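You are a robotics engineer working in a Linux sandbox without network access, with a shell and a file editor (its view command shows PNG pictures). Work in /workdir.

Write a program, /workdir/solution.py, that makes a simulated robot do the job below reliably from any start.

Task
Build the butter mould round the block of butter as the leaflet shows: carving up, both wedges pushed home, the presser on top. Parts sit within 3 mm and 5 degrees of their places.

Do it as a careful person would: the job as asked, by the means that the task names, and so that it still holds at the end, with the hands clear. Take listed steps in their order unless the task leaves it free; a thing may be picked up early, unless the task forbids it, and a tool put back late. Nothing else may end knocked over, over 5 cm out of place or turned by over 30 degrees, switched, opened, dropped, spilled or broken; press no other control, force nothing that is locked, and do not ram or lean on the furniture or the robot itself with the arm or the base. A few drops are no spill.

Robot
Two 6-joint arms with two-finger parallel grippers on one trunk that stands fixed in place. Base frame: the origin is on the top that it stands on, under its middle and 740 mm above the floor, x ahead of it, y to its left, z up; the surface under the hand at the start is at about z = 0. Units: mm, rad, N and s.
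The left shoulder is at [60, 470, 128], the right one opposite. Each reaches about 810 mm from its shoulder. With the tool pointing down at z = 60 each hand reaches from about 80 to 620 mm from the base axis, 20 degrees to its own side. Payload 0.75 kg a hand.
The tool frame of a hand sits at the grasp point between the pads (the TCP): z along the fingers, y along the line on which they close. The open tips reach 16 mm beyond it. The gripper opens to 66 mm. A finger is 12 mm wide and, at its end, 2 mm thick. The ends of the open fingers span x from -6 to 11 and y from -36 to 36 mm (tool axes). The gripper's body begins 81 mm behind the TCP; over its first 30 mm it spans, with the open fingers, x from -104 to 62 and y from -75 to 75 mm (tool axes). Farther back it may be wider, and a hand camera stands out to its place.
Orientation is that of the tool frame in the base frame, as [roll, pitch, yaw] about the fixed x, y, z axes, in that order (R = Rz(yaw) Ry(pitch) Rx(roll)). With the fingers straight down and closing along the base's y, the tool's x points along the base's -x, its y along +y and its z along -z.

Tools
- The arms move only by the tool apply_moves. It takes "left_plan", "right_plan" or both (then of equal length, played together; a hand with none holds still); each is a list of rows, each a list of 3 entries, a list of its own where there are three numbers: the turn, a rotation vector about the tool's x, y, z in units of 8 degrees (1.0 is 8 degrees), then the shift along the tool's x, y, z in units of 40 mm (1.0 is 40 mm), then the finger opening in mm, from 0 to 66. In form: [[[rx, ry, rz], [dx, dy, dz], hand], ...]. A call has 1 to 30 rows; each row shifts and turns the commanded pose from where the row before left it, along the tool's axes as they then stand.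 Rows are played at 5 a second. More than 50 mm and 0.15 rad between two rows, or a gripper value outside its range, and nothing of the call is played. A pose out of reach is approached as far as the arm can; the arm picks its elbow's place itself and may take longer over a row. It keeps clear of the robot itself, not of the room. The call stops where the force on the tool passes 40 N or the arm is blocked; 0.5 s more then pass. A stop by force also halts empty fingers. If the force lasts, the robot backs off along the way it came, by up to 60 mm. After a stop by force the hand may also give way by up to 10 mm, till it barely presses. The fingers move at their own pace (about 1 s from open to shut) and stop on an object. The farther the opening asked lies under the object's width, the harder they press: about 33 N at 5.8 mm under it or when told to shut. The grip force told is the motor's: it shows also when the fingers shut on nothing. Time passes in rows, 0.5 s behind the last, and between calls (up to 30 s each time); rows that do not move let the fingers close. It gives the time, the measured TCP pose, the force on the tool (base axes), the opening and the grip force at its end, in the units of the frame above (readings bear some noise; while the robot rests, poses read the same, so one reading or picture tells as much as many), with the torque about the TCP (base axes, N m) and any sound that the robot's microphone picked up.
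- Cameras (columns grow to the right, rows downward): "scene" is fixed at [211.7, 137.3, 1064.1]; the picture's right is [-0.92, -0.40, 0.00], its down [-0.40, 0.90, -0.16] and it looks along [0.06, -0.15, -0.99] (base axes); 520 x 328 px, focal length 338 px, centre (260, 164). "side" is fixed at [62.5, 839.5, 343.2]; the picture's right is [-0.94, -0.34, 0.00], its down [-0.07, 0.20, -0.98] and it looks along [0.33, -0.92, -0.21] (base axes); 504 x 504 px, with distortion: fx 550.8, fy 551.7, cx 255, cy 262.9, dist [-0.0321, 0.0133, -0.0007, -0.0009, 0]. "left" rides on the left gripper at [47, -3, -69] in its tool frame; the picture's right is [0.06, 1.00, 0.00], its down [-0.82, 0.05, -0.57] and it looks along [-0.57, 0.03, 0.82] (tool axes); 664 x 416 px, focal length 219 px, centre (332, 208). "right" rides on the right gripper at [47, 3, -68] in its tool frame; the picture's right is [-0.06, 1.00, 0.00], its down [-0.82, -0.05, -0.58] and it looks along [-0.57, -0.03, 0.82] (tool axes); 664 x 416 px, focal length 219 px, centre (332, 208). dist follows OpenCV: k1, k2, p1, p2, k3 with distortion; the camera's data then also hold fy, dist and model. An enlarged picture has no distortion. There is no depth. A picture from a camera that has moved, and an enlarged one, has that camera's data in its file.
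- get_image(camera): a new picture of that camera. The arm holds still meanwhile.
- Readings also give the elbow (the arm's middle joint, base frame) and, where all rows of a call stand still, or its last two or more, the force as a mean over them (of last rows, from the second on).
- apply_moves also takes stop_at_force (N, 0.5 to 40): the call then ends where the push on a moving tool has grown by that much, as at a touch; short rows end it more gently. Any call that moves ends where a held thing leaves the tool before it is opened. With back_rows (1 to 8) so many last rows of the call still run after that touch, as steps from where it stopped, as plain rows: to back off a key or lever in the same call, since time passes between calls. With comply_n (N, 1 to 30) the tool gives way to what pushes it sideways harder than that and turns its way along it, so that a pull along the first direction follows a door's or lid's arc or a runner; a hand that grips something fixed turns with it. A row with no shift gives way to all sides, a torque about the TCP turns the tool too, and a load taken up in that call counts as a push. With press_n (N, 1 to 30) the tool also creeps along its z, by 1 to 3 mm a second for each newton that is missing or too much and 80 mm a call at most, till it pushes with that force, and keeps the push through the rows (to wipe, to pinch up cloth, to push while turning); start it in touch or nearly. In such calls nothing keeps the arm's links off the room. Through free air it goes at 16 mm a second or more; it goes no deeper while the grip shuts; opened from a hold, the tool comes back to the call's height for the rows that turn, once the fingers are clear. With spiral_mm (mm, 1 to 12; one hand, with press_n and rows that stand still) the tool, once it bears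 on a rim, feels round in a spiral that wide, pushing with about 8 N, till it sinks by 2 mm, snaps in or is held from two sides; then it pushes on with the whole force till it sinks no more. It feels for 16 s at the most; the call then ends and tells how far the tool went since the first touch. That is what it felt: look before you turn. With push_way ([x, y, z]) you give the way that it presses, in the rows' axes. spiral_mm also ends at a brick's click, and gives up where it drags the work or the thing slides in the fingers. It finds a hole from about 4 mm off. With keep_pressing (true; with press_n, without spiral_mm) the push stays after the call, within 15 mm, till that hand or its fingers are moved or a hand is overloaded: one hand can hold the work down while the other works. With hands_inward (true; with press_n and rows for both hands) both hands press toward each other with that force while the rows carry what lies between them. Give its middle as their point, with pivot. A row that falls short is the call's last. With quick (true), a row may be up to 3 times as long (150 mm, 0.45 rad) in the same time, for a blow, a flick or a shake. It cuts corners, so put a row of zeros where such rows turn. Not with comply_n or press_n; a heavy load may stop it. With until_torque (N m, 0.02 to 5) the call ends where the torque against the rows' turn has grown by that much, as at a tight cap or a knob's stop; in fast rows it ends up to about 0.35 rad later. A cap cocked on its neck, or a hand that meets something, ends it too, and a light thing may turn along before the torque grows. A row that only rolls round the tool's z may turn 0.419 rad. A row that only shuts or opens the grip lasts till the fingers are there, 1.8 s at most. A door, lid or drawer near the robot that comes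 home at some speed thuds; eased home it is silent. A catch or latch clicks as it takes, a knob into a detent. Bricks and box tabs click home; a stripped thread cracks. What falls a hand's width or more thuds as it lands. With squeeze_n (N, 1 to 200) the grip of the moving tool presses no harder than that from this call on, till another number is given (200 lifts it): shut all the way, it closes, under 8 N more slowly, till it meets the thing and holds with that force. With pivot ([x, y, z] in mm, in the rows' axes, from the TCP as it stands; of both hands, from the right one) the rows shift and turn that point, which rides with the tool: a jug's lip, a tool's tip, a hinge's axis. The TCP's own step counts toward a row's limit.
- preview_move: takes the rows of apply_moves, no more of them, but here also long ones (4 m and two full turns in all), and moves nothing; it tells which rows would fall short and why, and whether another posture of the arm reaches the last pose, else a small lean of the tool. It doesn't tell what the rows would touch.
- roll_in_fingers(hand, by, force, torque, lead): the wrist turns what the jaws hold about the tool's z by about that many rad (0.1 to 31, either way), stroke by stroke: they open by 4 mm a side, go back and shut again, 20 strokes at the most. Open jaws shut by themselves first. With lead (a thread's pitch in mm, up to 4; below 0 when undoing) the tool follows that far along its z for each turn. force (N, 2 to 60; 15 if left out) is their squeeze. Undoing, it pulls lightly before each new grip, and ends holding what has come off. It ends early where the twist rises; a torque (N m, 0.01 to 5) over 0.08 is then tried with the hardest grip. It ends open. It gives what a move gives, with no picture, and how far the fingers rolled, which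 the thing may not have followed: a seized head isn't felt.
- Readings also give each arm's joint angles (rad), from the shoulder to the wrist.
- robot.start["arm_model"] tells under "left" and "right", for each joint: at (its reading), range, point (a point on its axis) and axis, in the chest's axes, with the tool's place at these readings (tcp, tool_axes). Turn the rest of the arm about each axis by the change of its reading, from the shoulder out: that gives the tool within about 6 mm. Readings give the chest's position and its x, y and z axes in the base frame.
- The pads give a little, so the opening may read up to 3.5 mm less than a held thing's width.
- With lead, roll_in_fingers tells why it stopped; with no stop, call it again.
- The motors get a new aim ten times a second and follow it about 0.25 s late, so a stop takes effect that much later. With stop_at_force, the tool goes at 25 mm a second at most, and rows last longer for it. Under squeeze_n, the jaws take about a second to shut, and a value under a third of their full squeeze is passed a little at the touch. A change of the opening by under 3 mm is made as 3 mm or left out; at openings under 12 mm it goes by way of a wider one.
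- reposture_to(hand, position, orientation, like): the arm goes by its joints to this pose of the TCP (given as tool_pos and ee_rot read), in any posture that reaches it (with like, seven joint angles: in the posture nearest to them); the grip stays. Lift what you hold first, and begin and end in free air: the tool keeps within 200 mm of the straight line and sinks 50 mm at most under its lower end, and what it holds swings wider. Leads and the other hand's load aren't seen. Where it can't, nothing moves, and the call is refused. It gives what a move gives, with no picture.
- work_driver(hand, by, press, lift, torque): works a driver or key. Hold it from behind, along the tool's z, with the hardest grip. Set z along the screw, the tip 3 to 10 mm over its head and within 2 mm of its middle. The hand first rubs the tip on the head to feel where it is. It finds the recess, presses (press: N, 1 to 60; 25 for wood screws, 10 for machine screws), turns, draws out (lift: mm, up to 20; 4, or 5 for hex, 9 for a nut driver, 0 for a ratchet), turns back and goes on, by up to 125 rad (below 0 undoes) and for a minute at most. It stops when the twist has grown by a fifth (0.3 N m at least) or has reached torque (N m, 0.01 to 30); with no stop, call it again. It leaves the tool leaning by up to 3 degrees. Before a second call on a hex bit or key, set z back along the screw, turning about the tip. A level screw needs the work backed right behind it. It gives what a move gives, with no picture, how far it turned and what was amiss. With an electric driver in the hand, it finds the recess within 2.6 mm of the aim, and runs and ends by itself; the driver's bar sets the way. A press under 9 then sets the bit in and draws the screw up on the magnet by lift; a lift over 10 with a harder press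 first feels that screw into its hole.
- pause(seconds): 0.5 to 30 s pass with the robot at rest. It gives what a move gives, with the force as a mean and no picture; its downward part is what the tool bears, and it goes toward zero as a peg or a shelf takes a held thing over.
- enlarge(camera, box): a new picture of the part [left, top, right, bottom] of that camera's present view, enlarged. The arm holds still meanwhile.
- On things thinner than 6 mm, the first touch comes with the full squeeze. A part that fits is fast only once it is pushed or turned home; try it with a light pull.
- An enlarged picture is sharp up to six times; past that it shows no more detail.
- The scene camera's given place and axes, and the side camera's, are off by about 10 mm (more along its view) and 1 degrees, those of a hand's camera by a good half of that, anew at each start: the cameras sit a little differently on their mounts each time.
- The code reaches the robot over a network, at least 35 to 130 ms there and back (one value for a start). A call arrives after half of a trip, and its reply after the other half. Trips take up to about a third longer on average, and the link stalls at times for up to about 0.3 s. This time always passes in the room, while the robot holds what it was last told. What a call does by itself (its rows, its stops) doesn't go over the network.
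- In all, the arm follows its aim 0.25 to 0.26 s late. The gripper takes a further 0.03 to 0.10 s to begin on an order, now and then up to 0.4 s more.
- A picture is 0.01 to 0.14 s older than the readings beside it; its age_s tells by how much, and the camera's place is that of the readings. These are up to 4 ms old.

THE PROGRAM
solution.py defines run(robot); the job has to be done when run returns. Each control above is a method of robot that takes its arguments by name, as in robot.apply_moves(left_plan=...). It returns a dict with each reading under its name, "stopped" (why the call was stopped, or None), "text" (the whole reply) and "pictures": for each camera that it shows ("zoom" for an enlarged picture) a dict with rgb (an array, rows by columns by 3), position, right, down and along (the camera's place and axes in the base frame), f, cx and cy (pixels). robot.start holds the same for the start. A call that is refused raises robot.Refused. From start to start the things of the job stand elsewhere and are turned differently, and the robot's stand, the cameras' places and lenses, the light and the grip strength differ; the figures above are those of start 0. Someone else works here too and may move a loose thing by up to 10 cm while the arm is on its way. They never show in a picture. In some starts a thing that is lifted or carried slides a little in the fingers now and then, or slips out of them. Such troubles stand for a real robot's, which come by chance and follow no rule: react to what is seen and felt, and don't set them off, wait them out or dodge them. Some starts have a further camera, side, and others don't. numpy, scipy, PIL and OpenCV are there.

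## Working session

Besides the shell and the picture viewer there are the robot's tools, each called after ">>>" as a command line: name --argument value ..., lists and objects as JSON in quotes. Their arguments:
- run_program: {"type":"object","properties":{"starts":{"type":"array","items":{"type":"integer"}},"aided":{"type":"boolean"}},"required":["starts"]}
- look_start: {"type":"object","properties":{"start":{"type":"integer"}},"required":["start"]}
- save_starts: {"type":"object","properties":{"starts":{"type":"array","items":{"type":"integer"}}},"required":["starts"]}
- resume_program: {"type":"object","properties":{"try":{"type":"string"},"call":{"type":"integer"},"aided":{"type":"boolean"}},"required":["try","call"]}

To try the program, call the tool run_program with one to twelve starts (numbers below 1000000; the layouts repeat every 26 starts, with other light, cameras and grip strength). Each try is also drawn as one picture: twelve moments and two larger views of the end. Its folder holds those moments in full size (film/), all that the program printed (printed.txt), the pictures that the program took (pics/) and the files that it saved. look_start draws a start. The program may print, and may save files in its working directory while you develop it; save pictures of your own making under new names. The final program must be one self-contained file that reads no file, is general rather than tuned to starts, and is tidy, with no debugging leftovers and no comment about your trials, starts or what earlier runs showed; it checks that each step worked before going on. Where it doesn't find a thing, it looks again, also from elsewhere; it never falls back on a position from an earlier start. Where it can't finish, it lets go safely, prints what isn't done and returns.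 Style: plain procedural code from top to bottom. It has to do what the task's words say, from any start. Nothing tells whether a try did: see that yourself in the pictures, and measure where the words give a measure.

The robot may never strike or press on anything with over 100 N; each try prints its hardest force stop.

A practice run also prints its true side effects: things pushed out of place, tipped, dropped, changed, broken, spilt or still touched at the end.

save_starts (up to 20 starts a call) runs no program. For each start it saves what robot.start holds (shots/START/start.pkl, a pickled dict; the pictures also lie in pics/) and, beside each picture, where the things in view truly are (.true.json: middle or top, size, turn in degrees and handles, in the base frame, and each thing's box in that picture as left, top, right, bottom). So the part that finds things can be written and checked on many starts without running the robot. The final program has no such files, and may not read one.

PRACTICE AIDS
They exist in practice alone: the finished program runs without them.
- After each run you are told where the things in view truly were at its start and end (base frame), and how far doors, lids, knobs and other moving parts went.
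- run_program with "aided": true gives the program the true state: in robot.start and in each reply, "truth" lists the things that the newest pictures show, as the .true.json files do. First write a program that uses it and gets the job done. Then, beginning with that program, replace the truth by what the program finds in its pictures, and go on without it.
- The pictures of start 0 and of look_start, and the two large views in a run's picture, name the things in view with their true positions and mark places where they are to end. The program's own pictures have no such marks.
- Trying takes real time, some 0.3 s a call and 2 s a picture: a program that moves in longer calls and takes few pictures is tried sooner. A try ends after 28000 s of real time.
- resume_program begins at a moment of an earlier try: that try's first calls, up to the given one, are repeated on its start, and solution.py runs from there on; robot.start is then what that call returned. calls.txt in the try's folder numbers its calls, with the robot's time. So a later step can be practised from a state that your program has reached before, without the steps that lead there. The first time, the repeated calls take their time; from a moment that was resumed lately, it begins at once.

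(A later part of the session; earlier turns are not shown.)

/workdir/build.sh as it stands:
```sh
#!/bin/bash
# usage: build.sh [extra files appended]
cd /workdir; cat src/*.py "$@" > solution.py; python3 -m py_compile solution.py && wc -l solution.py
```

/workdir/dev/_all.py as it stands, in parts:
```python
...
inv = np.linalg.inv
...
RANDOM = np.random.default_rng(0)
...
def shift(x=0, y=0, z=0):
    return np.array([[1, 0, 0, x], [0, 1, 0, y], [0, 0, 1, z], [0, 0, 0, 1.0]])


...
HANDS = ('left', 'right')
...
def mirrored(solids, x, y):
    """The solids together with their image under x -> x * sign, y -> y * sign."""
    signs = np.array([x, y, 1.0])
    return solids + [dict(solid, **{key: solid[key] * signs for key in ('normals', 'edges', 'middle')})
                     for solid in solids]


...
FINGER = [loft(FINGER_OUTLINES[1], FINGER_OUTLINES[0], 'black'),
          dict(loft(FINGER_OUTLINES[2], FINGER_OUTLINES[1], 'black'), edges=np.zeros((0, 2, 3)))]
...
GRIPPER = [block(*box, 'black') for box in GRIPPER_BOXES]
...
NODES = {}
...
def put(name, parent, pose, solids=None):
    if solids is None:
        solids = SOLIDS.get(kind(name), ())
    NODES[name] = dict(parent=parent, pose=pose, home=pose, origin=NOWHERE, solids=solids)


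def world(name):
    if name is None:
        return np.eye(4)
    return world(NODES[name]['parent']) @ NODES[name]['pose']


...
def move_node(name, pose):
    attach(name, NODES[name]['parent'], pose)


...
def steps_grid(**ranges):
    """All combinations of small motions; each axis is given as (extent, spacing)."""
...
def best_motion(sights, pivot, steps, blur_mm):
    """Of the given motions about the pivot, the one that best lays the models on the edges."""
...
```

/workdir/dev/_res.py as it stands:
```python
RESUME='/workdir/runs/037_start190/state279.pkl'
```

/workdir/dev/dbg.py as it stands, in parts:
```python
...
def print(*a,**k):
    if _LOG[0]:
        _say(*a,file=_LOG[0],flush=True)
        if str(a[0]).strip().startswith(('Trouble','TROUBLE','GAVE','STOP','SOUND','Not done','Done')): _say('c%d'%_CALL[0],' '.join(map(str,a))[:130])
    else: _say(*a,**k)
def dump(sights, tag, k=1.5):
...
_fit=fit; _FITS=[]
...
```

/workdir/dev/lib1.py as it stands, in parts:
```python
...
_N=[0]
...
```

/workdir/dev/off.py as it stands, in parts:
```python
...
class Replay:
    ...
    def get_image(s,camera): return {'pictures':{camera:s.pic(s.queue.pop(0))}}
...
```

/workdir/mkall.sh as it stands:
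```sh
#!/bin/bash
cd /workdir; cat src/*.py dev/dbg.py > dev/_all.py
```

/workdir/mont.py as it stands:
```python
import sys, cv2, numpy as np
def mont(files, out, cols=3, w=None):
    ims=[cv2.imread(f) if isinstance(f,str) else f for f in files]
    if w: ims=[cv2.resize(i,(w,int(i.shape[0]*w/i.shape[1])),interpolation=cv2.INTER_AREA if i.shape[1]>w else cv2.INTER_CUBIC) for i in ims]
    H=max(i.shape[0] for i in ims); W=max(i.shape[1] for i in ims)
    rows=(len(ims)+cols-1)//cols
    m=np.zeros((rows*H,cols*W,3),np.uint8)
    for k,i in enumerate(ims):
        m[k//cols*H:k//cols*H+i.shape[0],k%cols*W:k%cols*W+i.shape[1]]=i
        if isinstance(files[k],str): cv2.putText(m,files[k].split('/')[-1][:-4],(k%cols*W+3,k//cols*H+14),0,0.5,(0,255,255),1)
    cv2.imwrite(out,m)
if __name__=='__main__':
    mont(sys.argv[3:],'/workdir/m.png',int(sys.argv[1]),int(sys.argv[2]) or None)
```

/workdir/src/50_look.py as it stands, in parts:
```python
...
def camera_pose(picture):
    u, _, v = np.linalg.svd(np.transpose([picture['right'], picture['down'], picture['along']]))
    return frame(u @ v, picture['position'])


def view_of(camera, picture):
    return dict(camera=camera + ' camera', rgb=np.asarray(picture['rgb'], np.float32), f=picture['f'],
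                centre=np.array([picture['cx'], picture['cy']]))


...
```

```bash
cd /workdir; sed -n '40,48p;186,194p' runs/046_start20/calls.txt | cut -c1-200; python3 mont.py 3 1500 runs/046_start20/d00[0-2].jpg runs/046_start20/d01[5-7].jpg; cat res.sh
```

```text
40 46.4 s apply_moves
41 46.5 s enlarge
42 47.5 s apply_moves
43 48.4 s apply_moves
44 50.0 s apply_moves
45 51.2 s apply_moves
46 52.8 s apply_moves
47 55.4 s apply_moves
48 59.0 s apply_moves
186 256.6 s enlarge
187 257.8 s apply_moves
188 257.9 s enlarge
189 259.0 s apply_moves
190 263.8 s apply_moves
191 264.9 s apply_moves
192 266.5 s apply_moves
193 268.8 s apply_moves
194 271.6 s apply_moves
#!/bin/bash
# usage: res.sh RUN CALL [extras]  -> solution.py that goes on from that run's saved state
cd /workdir; echo "RESUME='/workdir/runs/$1/state$(printf %03d $2).pkl'" > dev/_res.py; shift; shift; ./build.sh dev/dbg.py dev/_res.py dev/res.py "$@"
```

View /workdir/m.png

```text
read_image /workdir/m.png failed: ret.returncode=1, ret.stderr=b'convert: the picture is 4500x1878 pixels; each side may be at most 4096\n'
```

```bash
cd /workdir; cat > solution.py <<'E'
import cv2
def run(robot):
    print(robot.start['text'][:1200])
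    r=robot.get_image(camera='left'); cv2.imwrite('a.png',r['pictures']['left']['rgb'][...,::-1])
    for i in range(3):
        r=robot.pause(seconds=1); print(r['left_finger_gap'],r['left_grip_force'])
E
python3 mont.py 3 520 runs/046_start20/d00[0-2].jpg runs/046_start20/d01[5-7].jpg
```

```text
(no output)
```

>>> resume_program --try "046_start20" --call 45

```text
start 20: the program ran to its end; ended at 56 s after 4 calls; force stops 0; side effects: none; picture: runs/047_start20/film.png
truly, at the start (base frame, mm): butter mould bed middle [360.0, 38.0, 32.0], turned 63.0 degrees; carved wheat plate middle [161.0, 21.0, 8.0], turned -88.0 degrees; block of cold butter middle [168.0, 340.0, 27.0], turned 40.0 degrees; grooved side board middle [383.0, 327.0, 61.0], turned -99.0 degrees; grooved side board middle [435.0, 319.0, 61.0], turned -99.0 degrees; end board middle [379.0, -234.0, 48.0], turned 13.0 degrees; end board middle [429.0, -222.0, 48.0], turned 13.0 degrees; wedge middle [424.0, -360.0, 57.0], turned -119.0 degrees; tie bar middle [193.0, -328.0, 8.0], turned 109.0 degrees; wedge middle [394.0, -414.0, 57.0], turned -119.0 degrees; tie bar middle [218.0, -433.0, 8.0], turned -178.0 degrees; presser middle [100.0, -125.0, 30.0], turned 4.0 degrees; short drying block middle [404.0, -228.0, 12.0], turned -77.0 degrees; wedge block middle [409.0, -387.0, 18.0], turned -119.0 degrees; long drying block middle [409.0, 323.0, 12.0], turned -99.0 degrees; leaflet middle [636.0, -108.0, 133.0], turned -94.0 degrees
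truly, at the end (base frame, mm): butter mould bed middle [360.0, 38.0, 32.0], turned 63.0 degrees; carved wheat plate middle [161.0, 21.0, 8.0], turned -88.0 degrees; block of cold butter middle [168.0, 340.0, 27.0], turned 40.0 degrees; grooved side board middle [383.0, 327.0, 61.0], turned -99.0 degrees; grooved side board middle [435.0, 319.0, 61.0], turned -99.0 degrees; end board middle [379.0, -234.0, 48.0], turned 13.0 degrees; end board middle [429.0, -222.0, 48.0], turned 13.0 degrees; wedge middle [424.0, -360.0, 57.0], turned -119.0 degrees; tie bar middle [193.0, -328.0, 8.0], turned 109.0 degrees; wedge middle [394.0, -414.0, 57.0], turned -119.0 degrees; tie bar middle [218.0, -433.0, 8.0], turned -178.0 degrees; presser middle [100.0, -125.0, 30.0], turned 4.0 degrees; butter slab middle [199.0, 300.0, 3.0], turned -121.0 degrees; short drying block middle [404.0, -228.0, 12.0], turned -77.0 degrees; wedge block middle [409.0, -387.0, 18.0], turned -119.0 degrees; long drying block middle [409.0, 323.0, 12.0], turned -99.0 degrees
t: 51.2
left_tool_pos: [169.5, -13.4, 34.7]
left_ee_rot: [3.107, -0.183, 1.545]
left_wrist_force: [-0.7, -0.3, 0.5]
left_mean force: [-0.71, 1.32, 0.37]
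left_ft_torque: [0.0, 0.01, 0.03]
left_finger_gap: 0.0
left_grip_force: 25.6
left_joint angles: [1.379, 0.716, 0.0, 1.141, -0.075, 1.457, -0.208]
left_elbow: [106.0, 233.1, 315.1]
right_tool_pos: [206.1, -485.3, 319.2]
right_ee_rot: [3.141, -0.047, 3.028]
right_wrist_force: [0.9, -0.4, 0.5]
right_mean force: [0.9, 0.06, 0.32]
right_ft_torque: [0.0, 0.01, 0.02]
right_finger_gap: 66.0
right_grip_force: 0.1
right_joint angles: [-0.105, -0.609, 0.0, 1.803, 0.0, 1.995, 0.009]
right_elbow: [-61.9, -457.0, 407.9]
left joints allow a turn about the tool's z of: [2.793, -3.142]
chest position: [0.0, -0.0, 127.9]
chest axes: [[1.0, 0.0, 0.0], [0.0, 1.0, 0.0], [0.0, 0.0, 1.0]]
0.0 25.8
0.0 26.3
0.0 26.3
```

View /workdir/m.png

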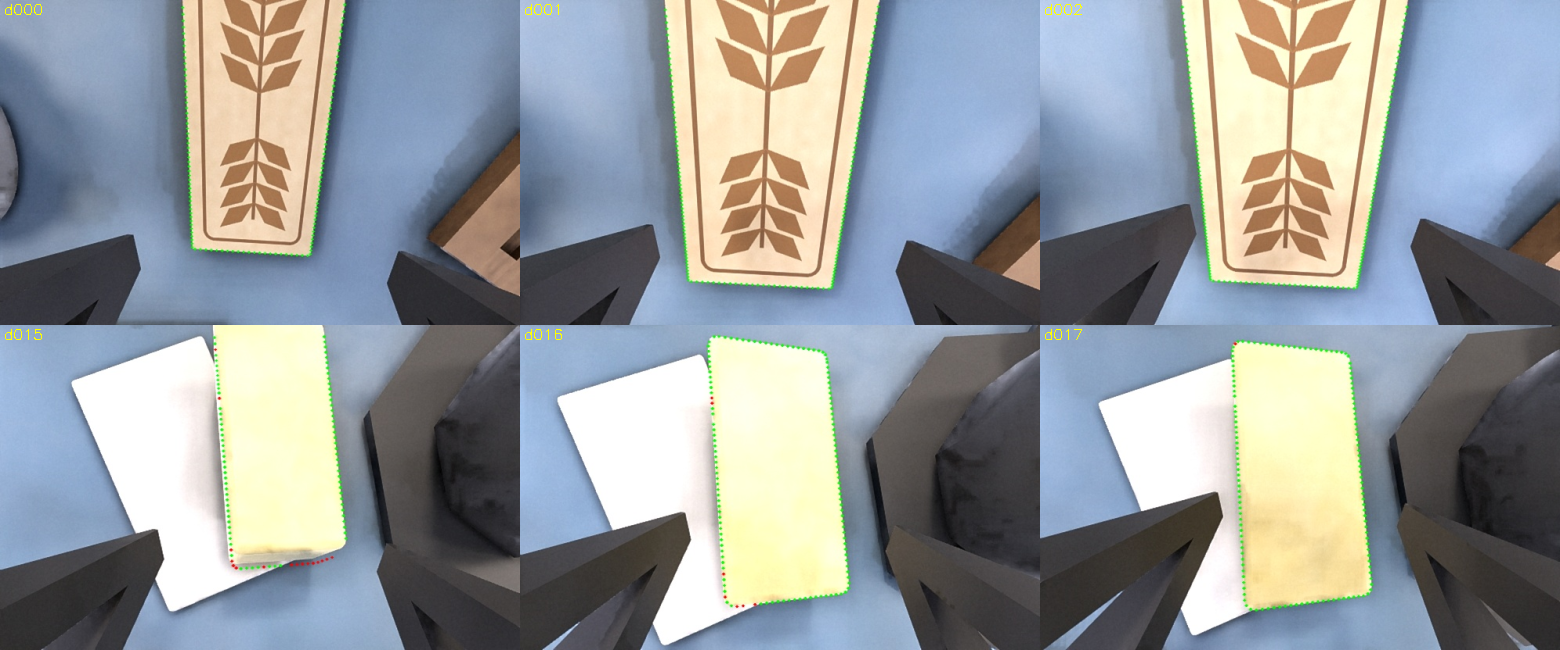

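```bash
cd /workdir; ./mkall.sh; cat dev/off.py | head -60; ls runs/046_start20/pics | head -12; ls shots | head -40
```

```text
# offline helpers: exec the current modules
import glob,pickle,sys,time
exec(open('/workdir/dev/_all.py').read())
def load_survey(s):
    d=pickle.load(open(glob.glob(f'/workdir/runs/015_start{s}/survey.pkl')[0],'rb')); return d
def mosaic(cam,whole,tiles,n):
    v=view_of(cam,whole)
    if not tiles: return v
    v=dict(v,f=v['f']*n,centre=v['centre']*n,rgb=cv2.resize(v['rgb'],None,fx=n,fy=n))
    for t in tiles:
        t=view_of(cam,t); s=v['f']/t['f']; o=v['centre']-0.5-s*(t['centre']-0.5)
        cv2.warpAffine(t['rgb'],np.array([[s,0,o[0]],[0,s,o[1]]]),v['rgb'].shape[1::-1],v['rgb'],borderMode=cv2.BORDER_TRANSPARENT)
    return v
def restore(shot):
    NODES.clear()
    for h in HANDS: ARM[h].update(shot['ARM'][h])
    for n,(p,T) in shot['poses'].items():
        put(n,p,T,GRIPPER if n in HANDS else FINGER if n.endswith('finger 1') else mirrored(FINGER,1,-1)[len(FINGER):] if n.endswith('finger 2') else None)
STARTS=[0,27,2,29,4,31,6,33,8,35,11,38]
def uniq(truth):
    out=[]
    for t in truth:
        if not any(u['name']==t['name'] and norm(np.array(u['centre'])-t['centre'])<8 for u in out): out.append(t)
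    return out
import json
from PIL import Image
class Replay:
    """fake robot that hands out the recorded pictures of one look"""
    def __init__(s,run):
        s.run=f'/workdir/runs/{run}'; s.rec=pickle.load(open(s.run+'/looks.pkl','rb')); s.index={}
        for f in sorted(glob.glob(s.run+'/pics/*.json')):
            if 'true' in f: continue
            d=json.load(open(f))
            if 'position' in d and 'age_s' in d: s.index[s.key(d)]=f[:-4]+'png'
        s.start={'pictures':{}}
        for c in('left','right','scene'):
            d=json.load(open(f'{s.run}/pics/000_{c}.json')); d={k:np.array(v) if isinstance(v,list) else v for k,v in d.items()}
            s.start['pictures'][c]=dict(d,rgb=np.array(Image.open(f'{s.run}/pics/000_{c}.png').convert('RGB')))
        WHOLE.update({h:view_of(h,s.start['pictures'][h]) for h in HANDS})
    def key(s,d): return tuple(np.round(np.r_[d['position'],d['f'],d['cx'],d['cy'],1000*d['age_s']],1))
    def pic(s,d): return dict(d,rgb=np.array(Image.open(s.index[s.key(d)]).convert('RGB')))
    def enlarge(s,camera,box): return {'pictures':{'zoom':s.pic(s.queue.pop(0))}}
    def get_image(s,camera): return {'pictures':{camera:s.pic(s.queue.pop(0))}}
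    def load(s,n,which='state'):
        r=[x for x in s.rec if x['n']==n][0]; restore_state(r[which]); s.queue=list(r['pics']); LINK['robot']=s; return r['args']
    def look(s,n,which='state'):
        a=s.load(n,which); _N[0]=n; return look(*a)
000_left.json
000_left.png
000_right.json
000_right.png
000_scene.json
000_scene.png
000_side.json
000_side.png
001_zoom.json
001_zoom.png
002_zoom.json
002_zoom.png
0
1
10
11
12
2
3
4
5
6
7
8
9
```

```bash
cd /workdir; cat > /tmp/cal.py <<'E'
exec(open('/workdir/dev/off.py').read())
import os
def load(f):
    d=json.load(open(f+'.json')); d={k:np.array(v) if isinstance(v,list) else v for k,v in d.items()}
    return dict(d,rgb=np.array(Image.open(f+'.png').convert('RGB')))
def cases():
    seen=set()
    for r in sorted(glob.glob('/workdir/runs/0*_start*'))[::-1]:
        s=r.split('start')[1]
        if s in seen or not os.path.exists(r+'/pics/002_zoom.json') or not os.path.exists(r+'/calls.txt'): continue
        L=open(r+'/calls.txt').read().split('\n')
        if len(L)<3 or not (L[0].startswith('1 0.') and 'enlarge' in L[0] and 'enlarge' in L[1]): continue
        seen.add(s); yield r
if __name__=='__main__':
    rs=list(cases()); print(len(rs))
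    print(json.load(open(rs[0]+'/pics/000_left.json')).keys(), json.load(open(rs[0]+'/pics/001_zoom.json')))
    print(json.load(open(rs[0]+'/pics/000_left.json')))
    print(os.listdir(rs[0])[:5])
E
python3 /tmp/cal.py; python3 mont.py 2 760 runs/046_start20/pics/00[12]_zoom.png runs/046_start20/pics/000_left.png runs/046_start20/pics/000_right.png
```

```text
70
dict_keys(['position', 'right', 'down', 'along', 'f', 'cx', 'cy', 'age_s']) {'position': [294.0, 88.1, 285.2], 'right': [-0.0534, 0.9984, 0.0166], 'down': [0.8245, 0.0347, 0.5648], 'along': [0.5633, 0.0438, -0.8251], 'f': 366.3, 'cx': 342.9, 'cy': 189.6, 'age_s': 0.048}
{'position': [294.0, 88.1, 285.2], 'right': [-0.0534, 0.9984, 0.0166], 'down': [0.8245, 0.0347, 0.5648], 'along': [0.5633, 0.0438, -0.8251], 'f': 219.0, 'cx': 332.0, 'cy': 208.0, 'age_s': 0.035}
['d003.jpg', 'locate611.pkl', 'state254.pkl', 'state431.pkl', 'locate299.pkl']
```

View /workdir/m.png

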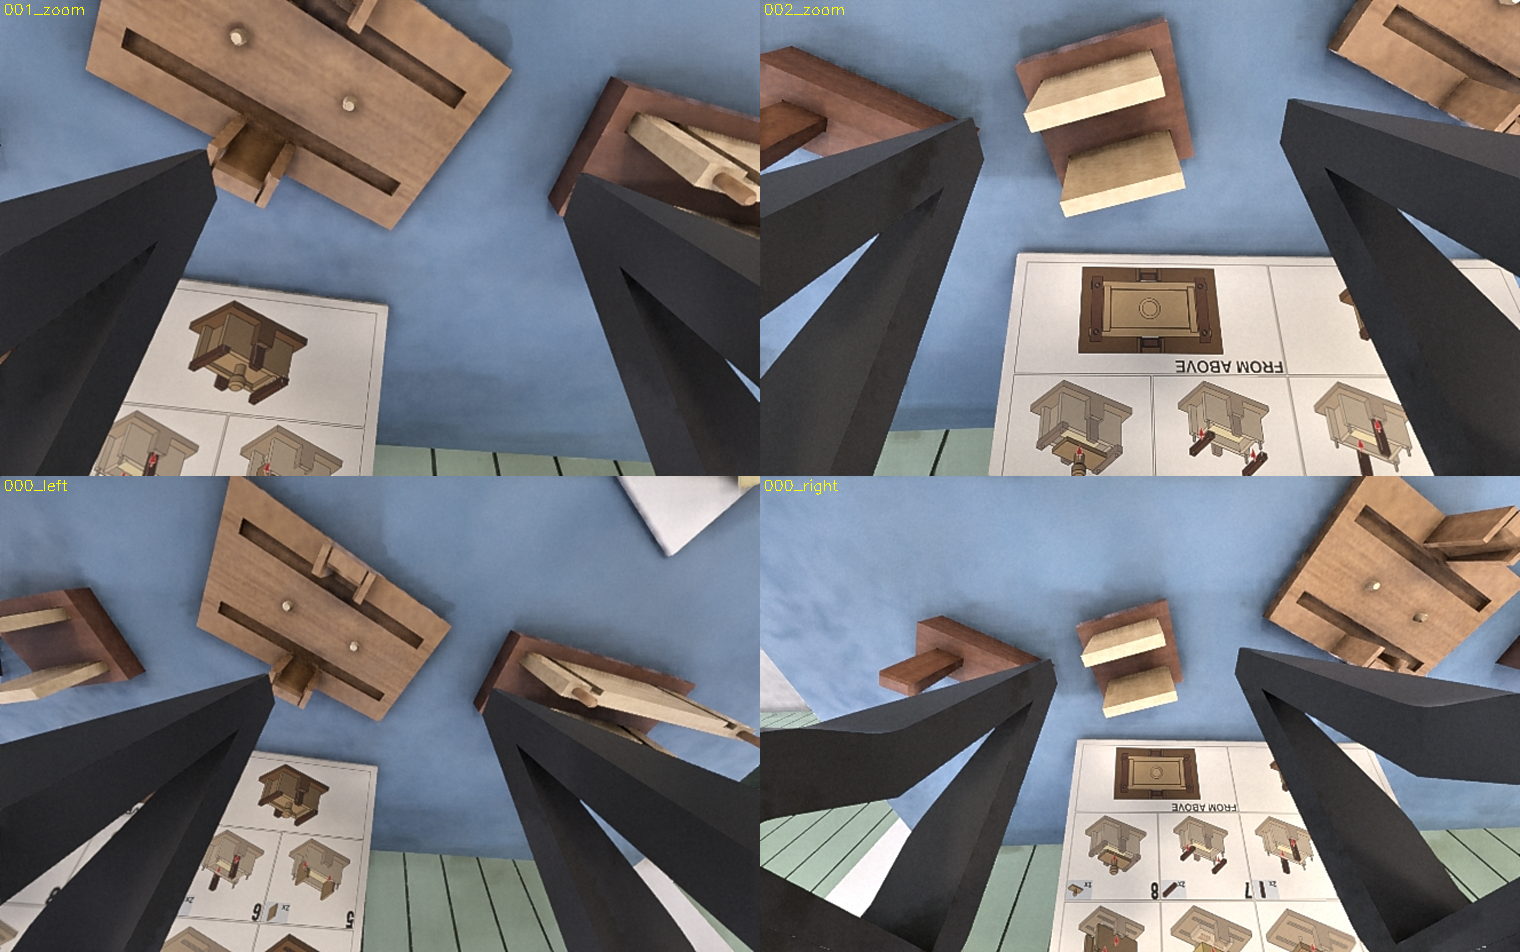

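```bash
cd /workdir; cat > /tmp/cal2.py <<'E'
exec(open('/tmp/cal.py').read().split("if __name__")[0])
rec=pickle.load(open('/workdir/runs/046_start20/looks.pkl','rb'))[0]['state']['nodes']
HOME={h:rec[h+' camera']['home'] for h in HANDS}
def setup(r,hand):
    NODES.clear()
    pic=load(r+'/pics/00%d_zoom'%(1+(hand=='right')))
    put(hand,None,camera_pose(pic)@inv(HOME[hand]),GRIPPER)
    put(hand+' finger 1',hand,shift(y=33),FINGER); put(hand+' finger 2',hand,shift(y=-33),mirrored(FINGER,1,-1)[len(FINGER):])
    put(hand+' camera',hand,HOME[hand])
    return [(view_of(hand,pic),[hand+' finger 1',hand+' finger 2'])]
def old(sights,hand):
    camera=hand+' camera'
    motion = best_motion(sights, world(hand), steps_grid(x=(14, 1.4), y=(14, 1.4), z=(14, 2)), 1.1)
    move_node(camera, inv(motion) @ world(camera))
    return _fit(sights, {camera: (5, 5, 5, 0.006, 0.006, 0.006)}, (8, 5, 3, 2, 1.5, 1), {camera: NODES[camera]['home']})['all']
def off(hand):
    P=NODES[hand+' camera']['pose']; H=HOME[hand]
    return np.r_[P[:3,3]-H[:3,3],np.degrees(Rotation.from_matrix(P[:3,:3]@H[:3,:3].T).as_rotvec())]
if __name__=='__main__':
    rows=[]
    for r in cases():
        for h in HANDS:
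            s=setup(r,h); sh=old(s,h); rows.append((sh,r[14:],h,off(h)))
    rows.sort(key=lambda x:x[0])
    for x in rows[:14]: print('%.2f'%x[0],*x[1:])
    O=np.array([x[3] for x in rows if x[0]>0.8]); print(len(O),O.mean(0),O.std(0),O.min(0),O.max(0))
    print(np.percentile([x[0] for x in rows],[5,25,50,75])*100)
E
time python3 /tmp/cal2.py
```

```text
0.44 046_start20 left [ 3.2  5.2  3.4  0.2  0.2 -0.1]
0.49 037_start182 left [-13.2  -2.4  12.7  -0.3   0.    0.2]
0.79 034_start105 left [-1.5  0.4  0.2 -0.   0.2 -0. ]
0.83 040_start208 left [-2.7  0.2  3.1 -0.3  0.1 -0.3]
0.84 040_start215 left [ 5.5  2.2  7.  -0.1 -0.2 -0.1]
0.86 045_start19 left [ 1.3 -1.9  2.8 -0.3  0.5  0.1]
0.86 034_start159 left [-6.1 -0.8  7.5 -0.6  0.  -0.1]
0.86 037_start184 left [-3.2  4.  -5.5 -0.2  0.2 -0.4]
0.87 033_start132 left [ 6.   6.1  0.6 -0.2  0.6  0.1]
0.88 040_start209 left [-1.3 -5.8  1.  -0.2  0.4 -0.1]
0.88 033_start130 left [ 7.3 -3.3 -6.4 -0.4 -0.1  0.3]
0.88 045_start13 left [-2.  -5.3  7.4 -0.2 -0.1 -0.1]
0.89 037_start194 right [-1.  -5.9 -2.5  0.2 -0.2 -0.2]
0.89 045_start22 left [-1.6 -3.6  7.2 -0.7 -0.1  0.4]
137 [-0.6  0.3  1.1 -0.1  0.1  0.1] [4.2 3.6 4.7 0.2 0.2 0.3] [-11.5  -8.4 -12.1  -0.7  -0.4  -0.7] [ 8.9 10.7 11.9  0.5  0.6  0.8]
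[86.2 90.9 92.6 94.7]
real	0m16.125s
user	0m14.878s
sys	0m1.623s
```

```bash
cd /workdir; cat > /tmp/cal3.py <<'E'
exec(open('/tmp/cal2.py').read().split("if __name__")[0])
for r in ('046_start20','037_start182','034_start105'):
    r='/workdir/runs/'+r; h='left'; res=[]
    for k in range(14):
        s=setup(r,h)
        if k: NODES[h+' camera']['pose']=shift(*RANDOM.normal(0,9,3))@HOME[h]
        t=time.time(); sh=old(s,h); res.append((sh,off(h),NODES[h+' camera']['pose']))
    print(r,'%.2fs'%(time.time()-t))
    for x in res: print('  %.2f'%x[0],x[1])
    NODES[h+' camera']['pose']=max(res,key=lambda x:x[0])[2]
    s[0][0].pop('marks'); dump(s,'cal'); _N[0]+=1
E
cd /tmp; python3 /tmp/cal3.py; cd /workdir; python3 mont.py 2 760 /tmp/d00*cal.jpg
```

```text
Traceback (most recent call last):
  File "/tmp/cal3.py", line 1, in <module>
    exec(open('/tmp/cal2.py').read().split("if __name__")[0])
    ~~~~^^^^^^^^^^^^^^^^^^^^^^^^^^^^^^^^^^^^^^^^^^^^^^^^^^^^^
  File "<string>", line 1
    exec(open('/tmp/cal.py').read().split("
                                          ^
SyntaxError: unterminated string literal (detected at line 1)
[ WARN:0@0.007] global loadsave.cpp:275 findDecoder imread_('/tmp/d00*cal.jpg'): can't open/read file: check file path/integrity
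Traceback (most recent call last):
  File "/workdir/mont.py", line 13, in <module>
    mont(sys.argv[3:],'/workdir/m.png',int(sys.argv[1]),int(sys.argv[2]) or None)
    ~~~~^^^^^^^^^^^^^^^^^^^^^^^^^^^^^^^^^^^^^^^^^^^^^^^^^^^^^^^^^^^^^^^^^^^^^^^^^
  File "/workdir/mont.py", line 4, in mont
    if w: ims=[cv2.resize(i,(w,int(i.shape[0]*w/i.shape[1])),interpolation=cv2.INTER_AREA if i.shape[1]>w else cv2.INTER_CUBIC) for i in ims]
                                   ^^^^^^^
AttributeError: 'NoneType' object has no attribute 'shape'
```

View /workdir/m.png

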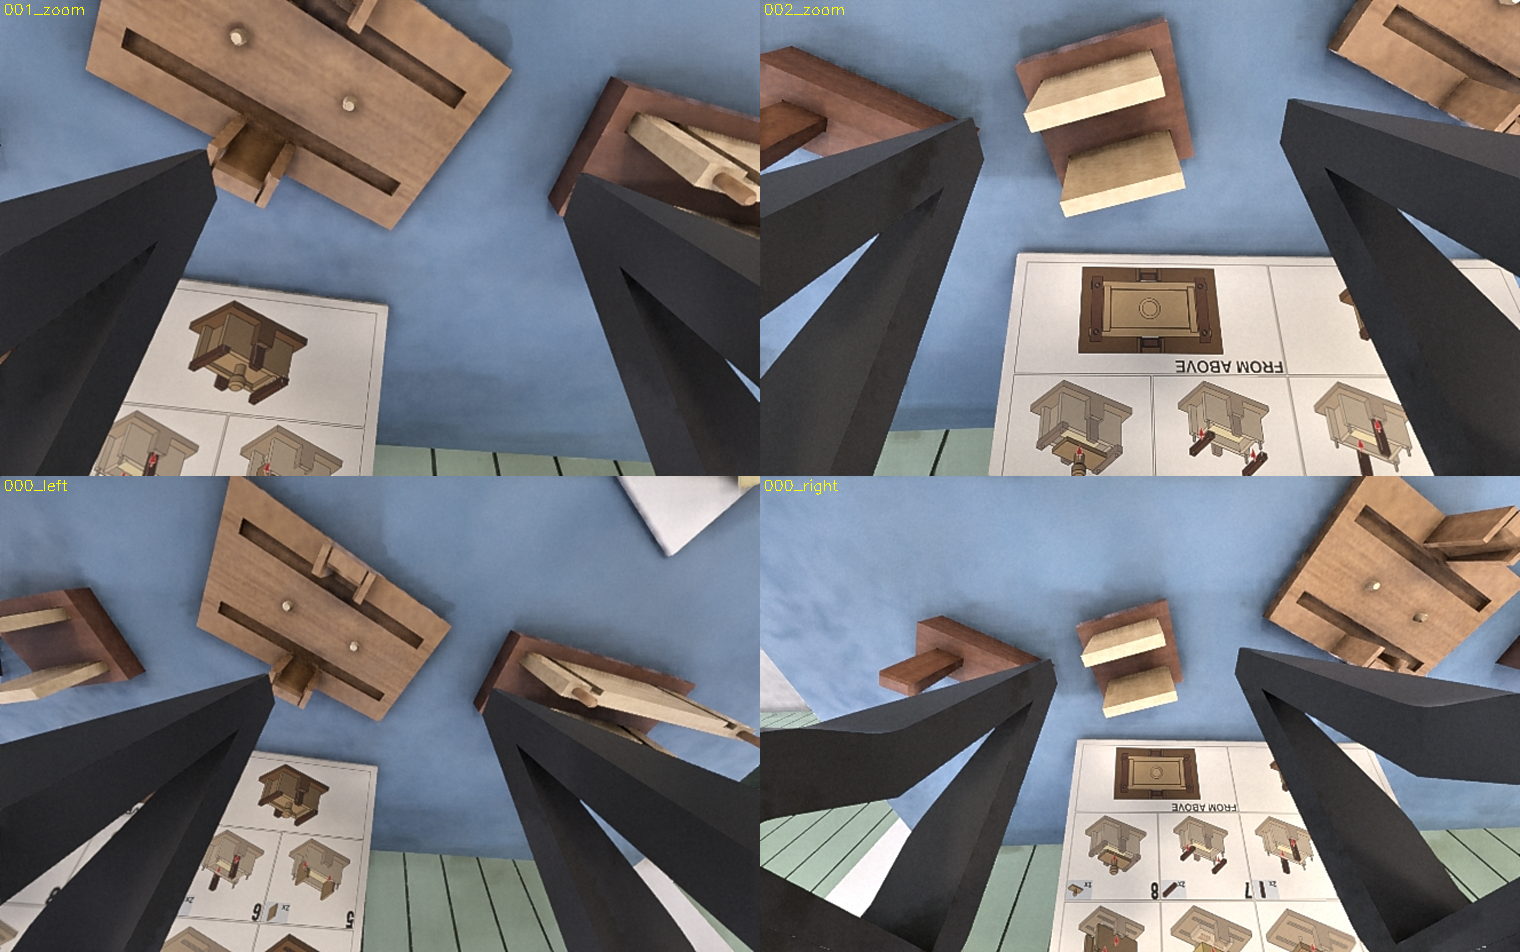

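```bash
cd /workdir; python3 - <<'E'
a=open('/tmp/cal.py').read().split("\nif __name__")[0]
b=open('/tmp/cal2.py').read().split("\n",1)[1].split("\nif __name__")[0]
open('/workdir/dev/callib.py','w').write(a+'\n'+b+'\n')
c=open('/tmp/cal3.py').read().split("\n",1)[1]
open('/tmp/cal3.py','w').write("exec(open('/workdir/dev/callib.py').read())\n"+c)
E
cd /tmp; python3 /tmp/cal3.py && cd /workdir && python3 mont.py 3 520 /tmp/d00*cal.jpg
```

```text
/workdir/runs/046_start20 0.09s
  0.44 [ 3.2  5.2  3.4  0.2  0.2 -0.1]
  0.45 [ 2.1  4.5  5.7  0.2  0.2 -0.1]
  0.94 [-4.  -0.3 19.2  0.3  0.1 -0.3]
  0.43 [ 4.1  5.8  1.7  0.2  0.1 -0.1]
  0.64 [-2.6  1.6 14.6  0.1  0.3  0.4]
  0.94 [-4.  -0.3 19.2  0.3  0.1 -0.3]
  0.44 [ 3.   5.1  3.9  0.2  0.2 -0.1]
  0.94 [-4.  -0.3 19.2  0.3  0.1 -0.3]
  0.44 [ 3.   5.1  3.9  0.2  0.2 -0.1]
  0.45 [ 2.1  4.5  5.6  0.2  0.2 -0.1]
  0.39 [ 0.8 -5.3  0.1  0.1  0.   0. ]
  0.94 [-4.  -0.3 19.2  0.3  0.1 -0.3]
  0.44 [ 3.2  5.2  3.4  0.2  0.2 -0.1]
  0.43 [ 3.7  5.5  2.5  0.2  0.2 -0.1]
/workdir/runs/037_start182 0.10s
  0.49 [-13.2  -2.4  12.7  -0.3   0.    0.2]
  0.49 [-13.2  -2.4  12.8  -0.3   0.    0.2]
  0.48 [-13.2  -2.4  12.7  -0.3   0.    0.2]
  0.08 [ -6.6 -13.9  -3.    0.1  -0.1   0.1]
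  0.34 [ 1.4  6.  11.9 -0.2 -0.   0.1]
  0.32 [ -3.    6.2 -12.   -0.1  -0.1  -0. ]
  0.49 [-9.2  1.9 -5.2 -0.1 -0.  -0.1]
  0.35 [ 1.5  6.  12.3 -0.2 -0.   0.1]
  0.35 [ 0.7  5.2 15.4 -0.3 -0.   0.1]
  0.48 [-13.2  -2.4  13.   -0.3   0.    0.2]
  0.34 [-11.2  -4.9   5.6  -0.2   0.1   0.2]
  0.34 [-1.2  5.3  4.8 -0.2 -0.1  0. ]
  0.40 [-12.6  -1.9  10.7  -0.1  -0.2   0. ]
  0.30 [13.9 14.   4.3 -0.2 -0.  -0. ]
/workdir/runs/034_start105 0.10s
  0.79 [-1.5  0.4  0.2 -0.   0.2 -0. ]
  0.79 [-1.5  0.4  0.2 -0.   0.2 -0. ]
  0.79 [-1.5  0.4  0.2 -0.   0.2 -0. ]
  0.79 [-1.5  0.4  0.2 -0.   0.2 -0. ]
  0.79 [-1.5  0.4  0.2 -0.   0.2 -0. ]
  0.79 [-1.5  0.4  0.2 -0.   0.2 -0. ]
  0.79 [-1.5  0.4  0.2 -0.   0.2 -0. ]
  0.79 [-1.5  0.4  0.2 -0.   0.2 -0. ]
  0.79 [-1.5  0.4  0.2 -0.   0.2 -0. ]
  0.79 [-1.5  0.4  0.2 -0.   0.2 -0. ]
  0.79 [-1.5  0.4  0.2 -0.   0.2 -0. ]
  0.79 [-1.5  0.4  0.2 -0.   0.2 -0. ]
  0.79 [-1.5  0.4  0.2 -0.   0.2 -0. ]
  0.79 [-1.5  0.4  0.2 -0.   0.2 -0. ]
```

View /workdir/m.png

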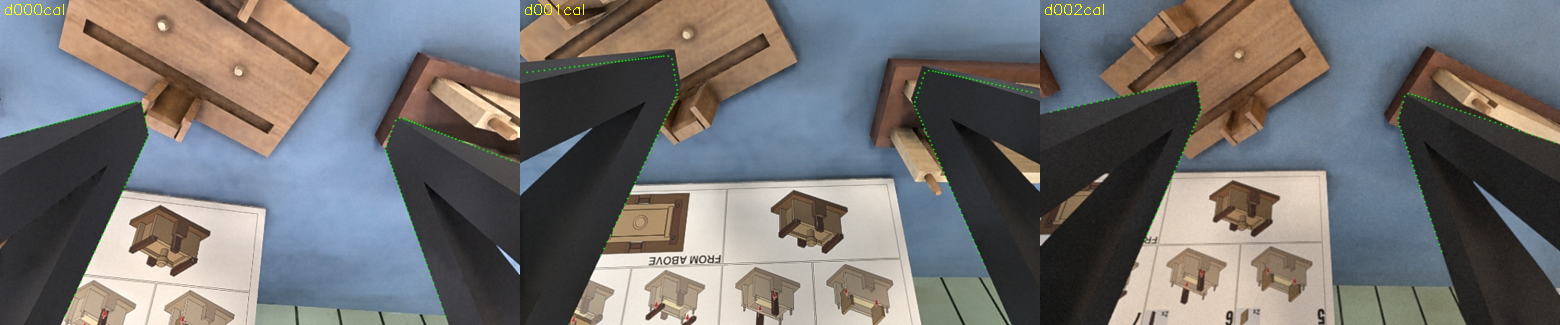

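```bash
cd /workdir; python3 - <<'E'
import pickle,numpy as np,json
np.set_printoptions(precision=2,suppress=True)
for r in ('037_start182','046_start20','044_start234'):
    try:
        n=pickle.load(open(f'runs/{r}/looks.pkl','rb'))[0]['state']['nodes']
        print(r,n['left camera']['home'][:3,3],n['left camera']['pose'][:3,3],n['left camera']['home'][:3,2])
    except Exception as e: print(r,e)
E
python3 - <<'E'
import pickle,numpy as np,glob
np.set_printoptions(precision=1,suppress=True,linewidth=200)
H={'left':[],'right':[]};P={'left':[],'right':[]}
for f in sorted(glob.glob('/workdir/runs/04[04]*/looks.pkl')+glob.glob('/workdir/runs/03[37]*/looks.pkl')):
    try: n=pickle.load(open(f,'rb'))[0]['state']['nodes']
    except Exception: continue
    for h in H: H[h].append(np.r_[n[h+' camera']['home'][:3,3],57.3*n[h+' camera']['home'][:3,2]]); P[h].append(n[h+' camera']['pose'][:3,3])
for h in H: print(h,len(H[h]),np.mean(H[h],0),np.std(H[h],0),np.mean(P[h],0),np.std(P[h],0))
E
```

```text
037_start182 [ 47.41  -2.24 -68.68] [ 33.42  -4.75 -56.33] [-0.57  0.04  0.82]
046_start20 [ 46.78  -2.14 -69.19] [ 49.99   3.1  -65.78] [-0.58  0.03  0.82]
044_start234 [ 47.48  -2.27 -69.13] [ 42.71  -0.63 -65.83] [-0.57  0.04  0.82]
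left 48 [ 47.3  -2.5 -69.1 -32.9   2.   46.9] [0.5 0.3 0.3 0.1 0.1 0. ] [ 46.4  -3.5 -67. ] [4.7 3.3 4.9]
right 48 [ 47.4   2.6 -68.8 -32.9  -2.   46.8] [0.8 0.8 0.3 0.  0.1 0. ] [ 46.8   3.5 -68.9] [3.6 3.2 4.2]
```

```bash
cd /workdir; cat > /tmp/cal4.py <<'E'
exec(open('/workdir/dev/callib.py').read())
r='/workdir/runs/037_start182'; h='left'; res=[]
for k in range(60):
    s=setup(r,h); c=h+' camera'
    NODES[c]['pose']=shift(*RANDOM.normal((-15,-2.4,11),(4,1,5)))@HOME[h]
    sh=_fit(s,{c:(9,9,9,.006,.006,.006)},(8,5,3,2,1.5,1),{c:HOME[h]})['all']; res.append((sh,off(h),NODES[c]['pose']))
res.sort(key=lambda x:-x[0])
for x in res[:40:4]: print('  %.2f'%x[0],x[1])
NODES[c]['pose']=res[0][2]; _fit(s,{c:(9,9,9,.006,.006,.006)},(1,),{c:HOME[h]})
s[0][0]['rgb']=255*(s[0][0]['rgb']/255)**0.6
dump(s,'cal',2.2)
E
cd /tmp; python3 /tmp/cal4.py; cp /tmp/d000cal.jpg /workdir/b0.jpg
```

```text
  0.79 [-13.9  -3.    9.8  -0.5   0.1  -0.2]
  0.79 [-13.9  -3.    9.8  -0.5   0.1  -0.2]
  0.79 [-13.9  -3.    9.8  -0.5   0.1  -0.2]
  0.54 [-14.4  -3.6  12.5  -0.3  -0.1  -0.4]
  0.48 [-13.2  -2.5  12.9  -0.4   0.    0.1]
  0.42 [-14.8  -2.5   5.2  -0.3  -0.    0.1]
  0.40 [-15.   -2.4   3.7  -0.3  -0.    0.2]
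  0.36 [-12.5  -1.8  11.1  -0.2  -0.2   0.1]
  0.33 [-21.5  -2.2  20.3  -0.1   0.    0. ]
  0.30 [-24.1  -2.3   9.3  -0.1   0.    0. ]
```

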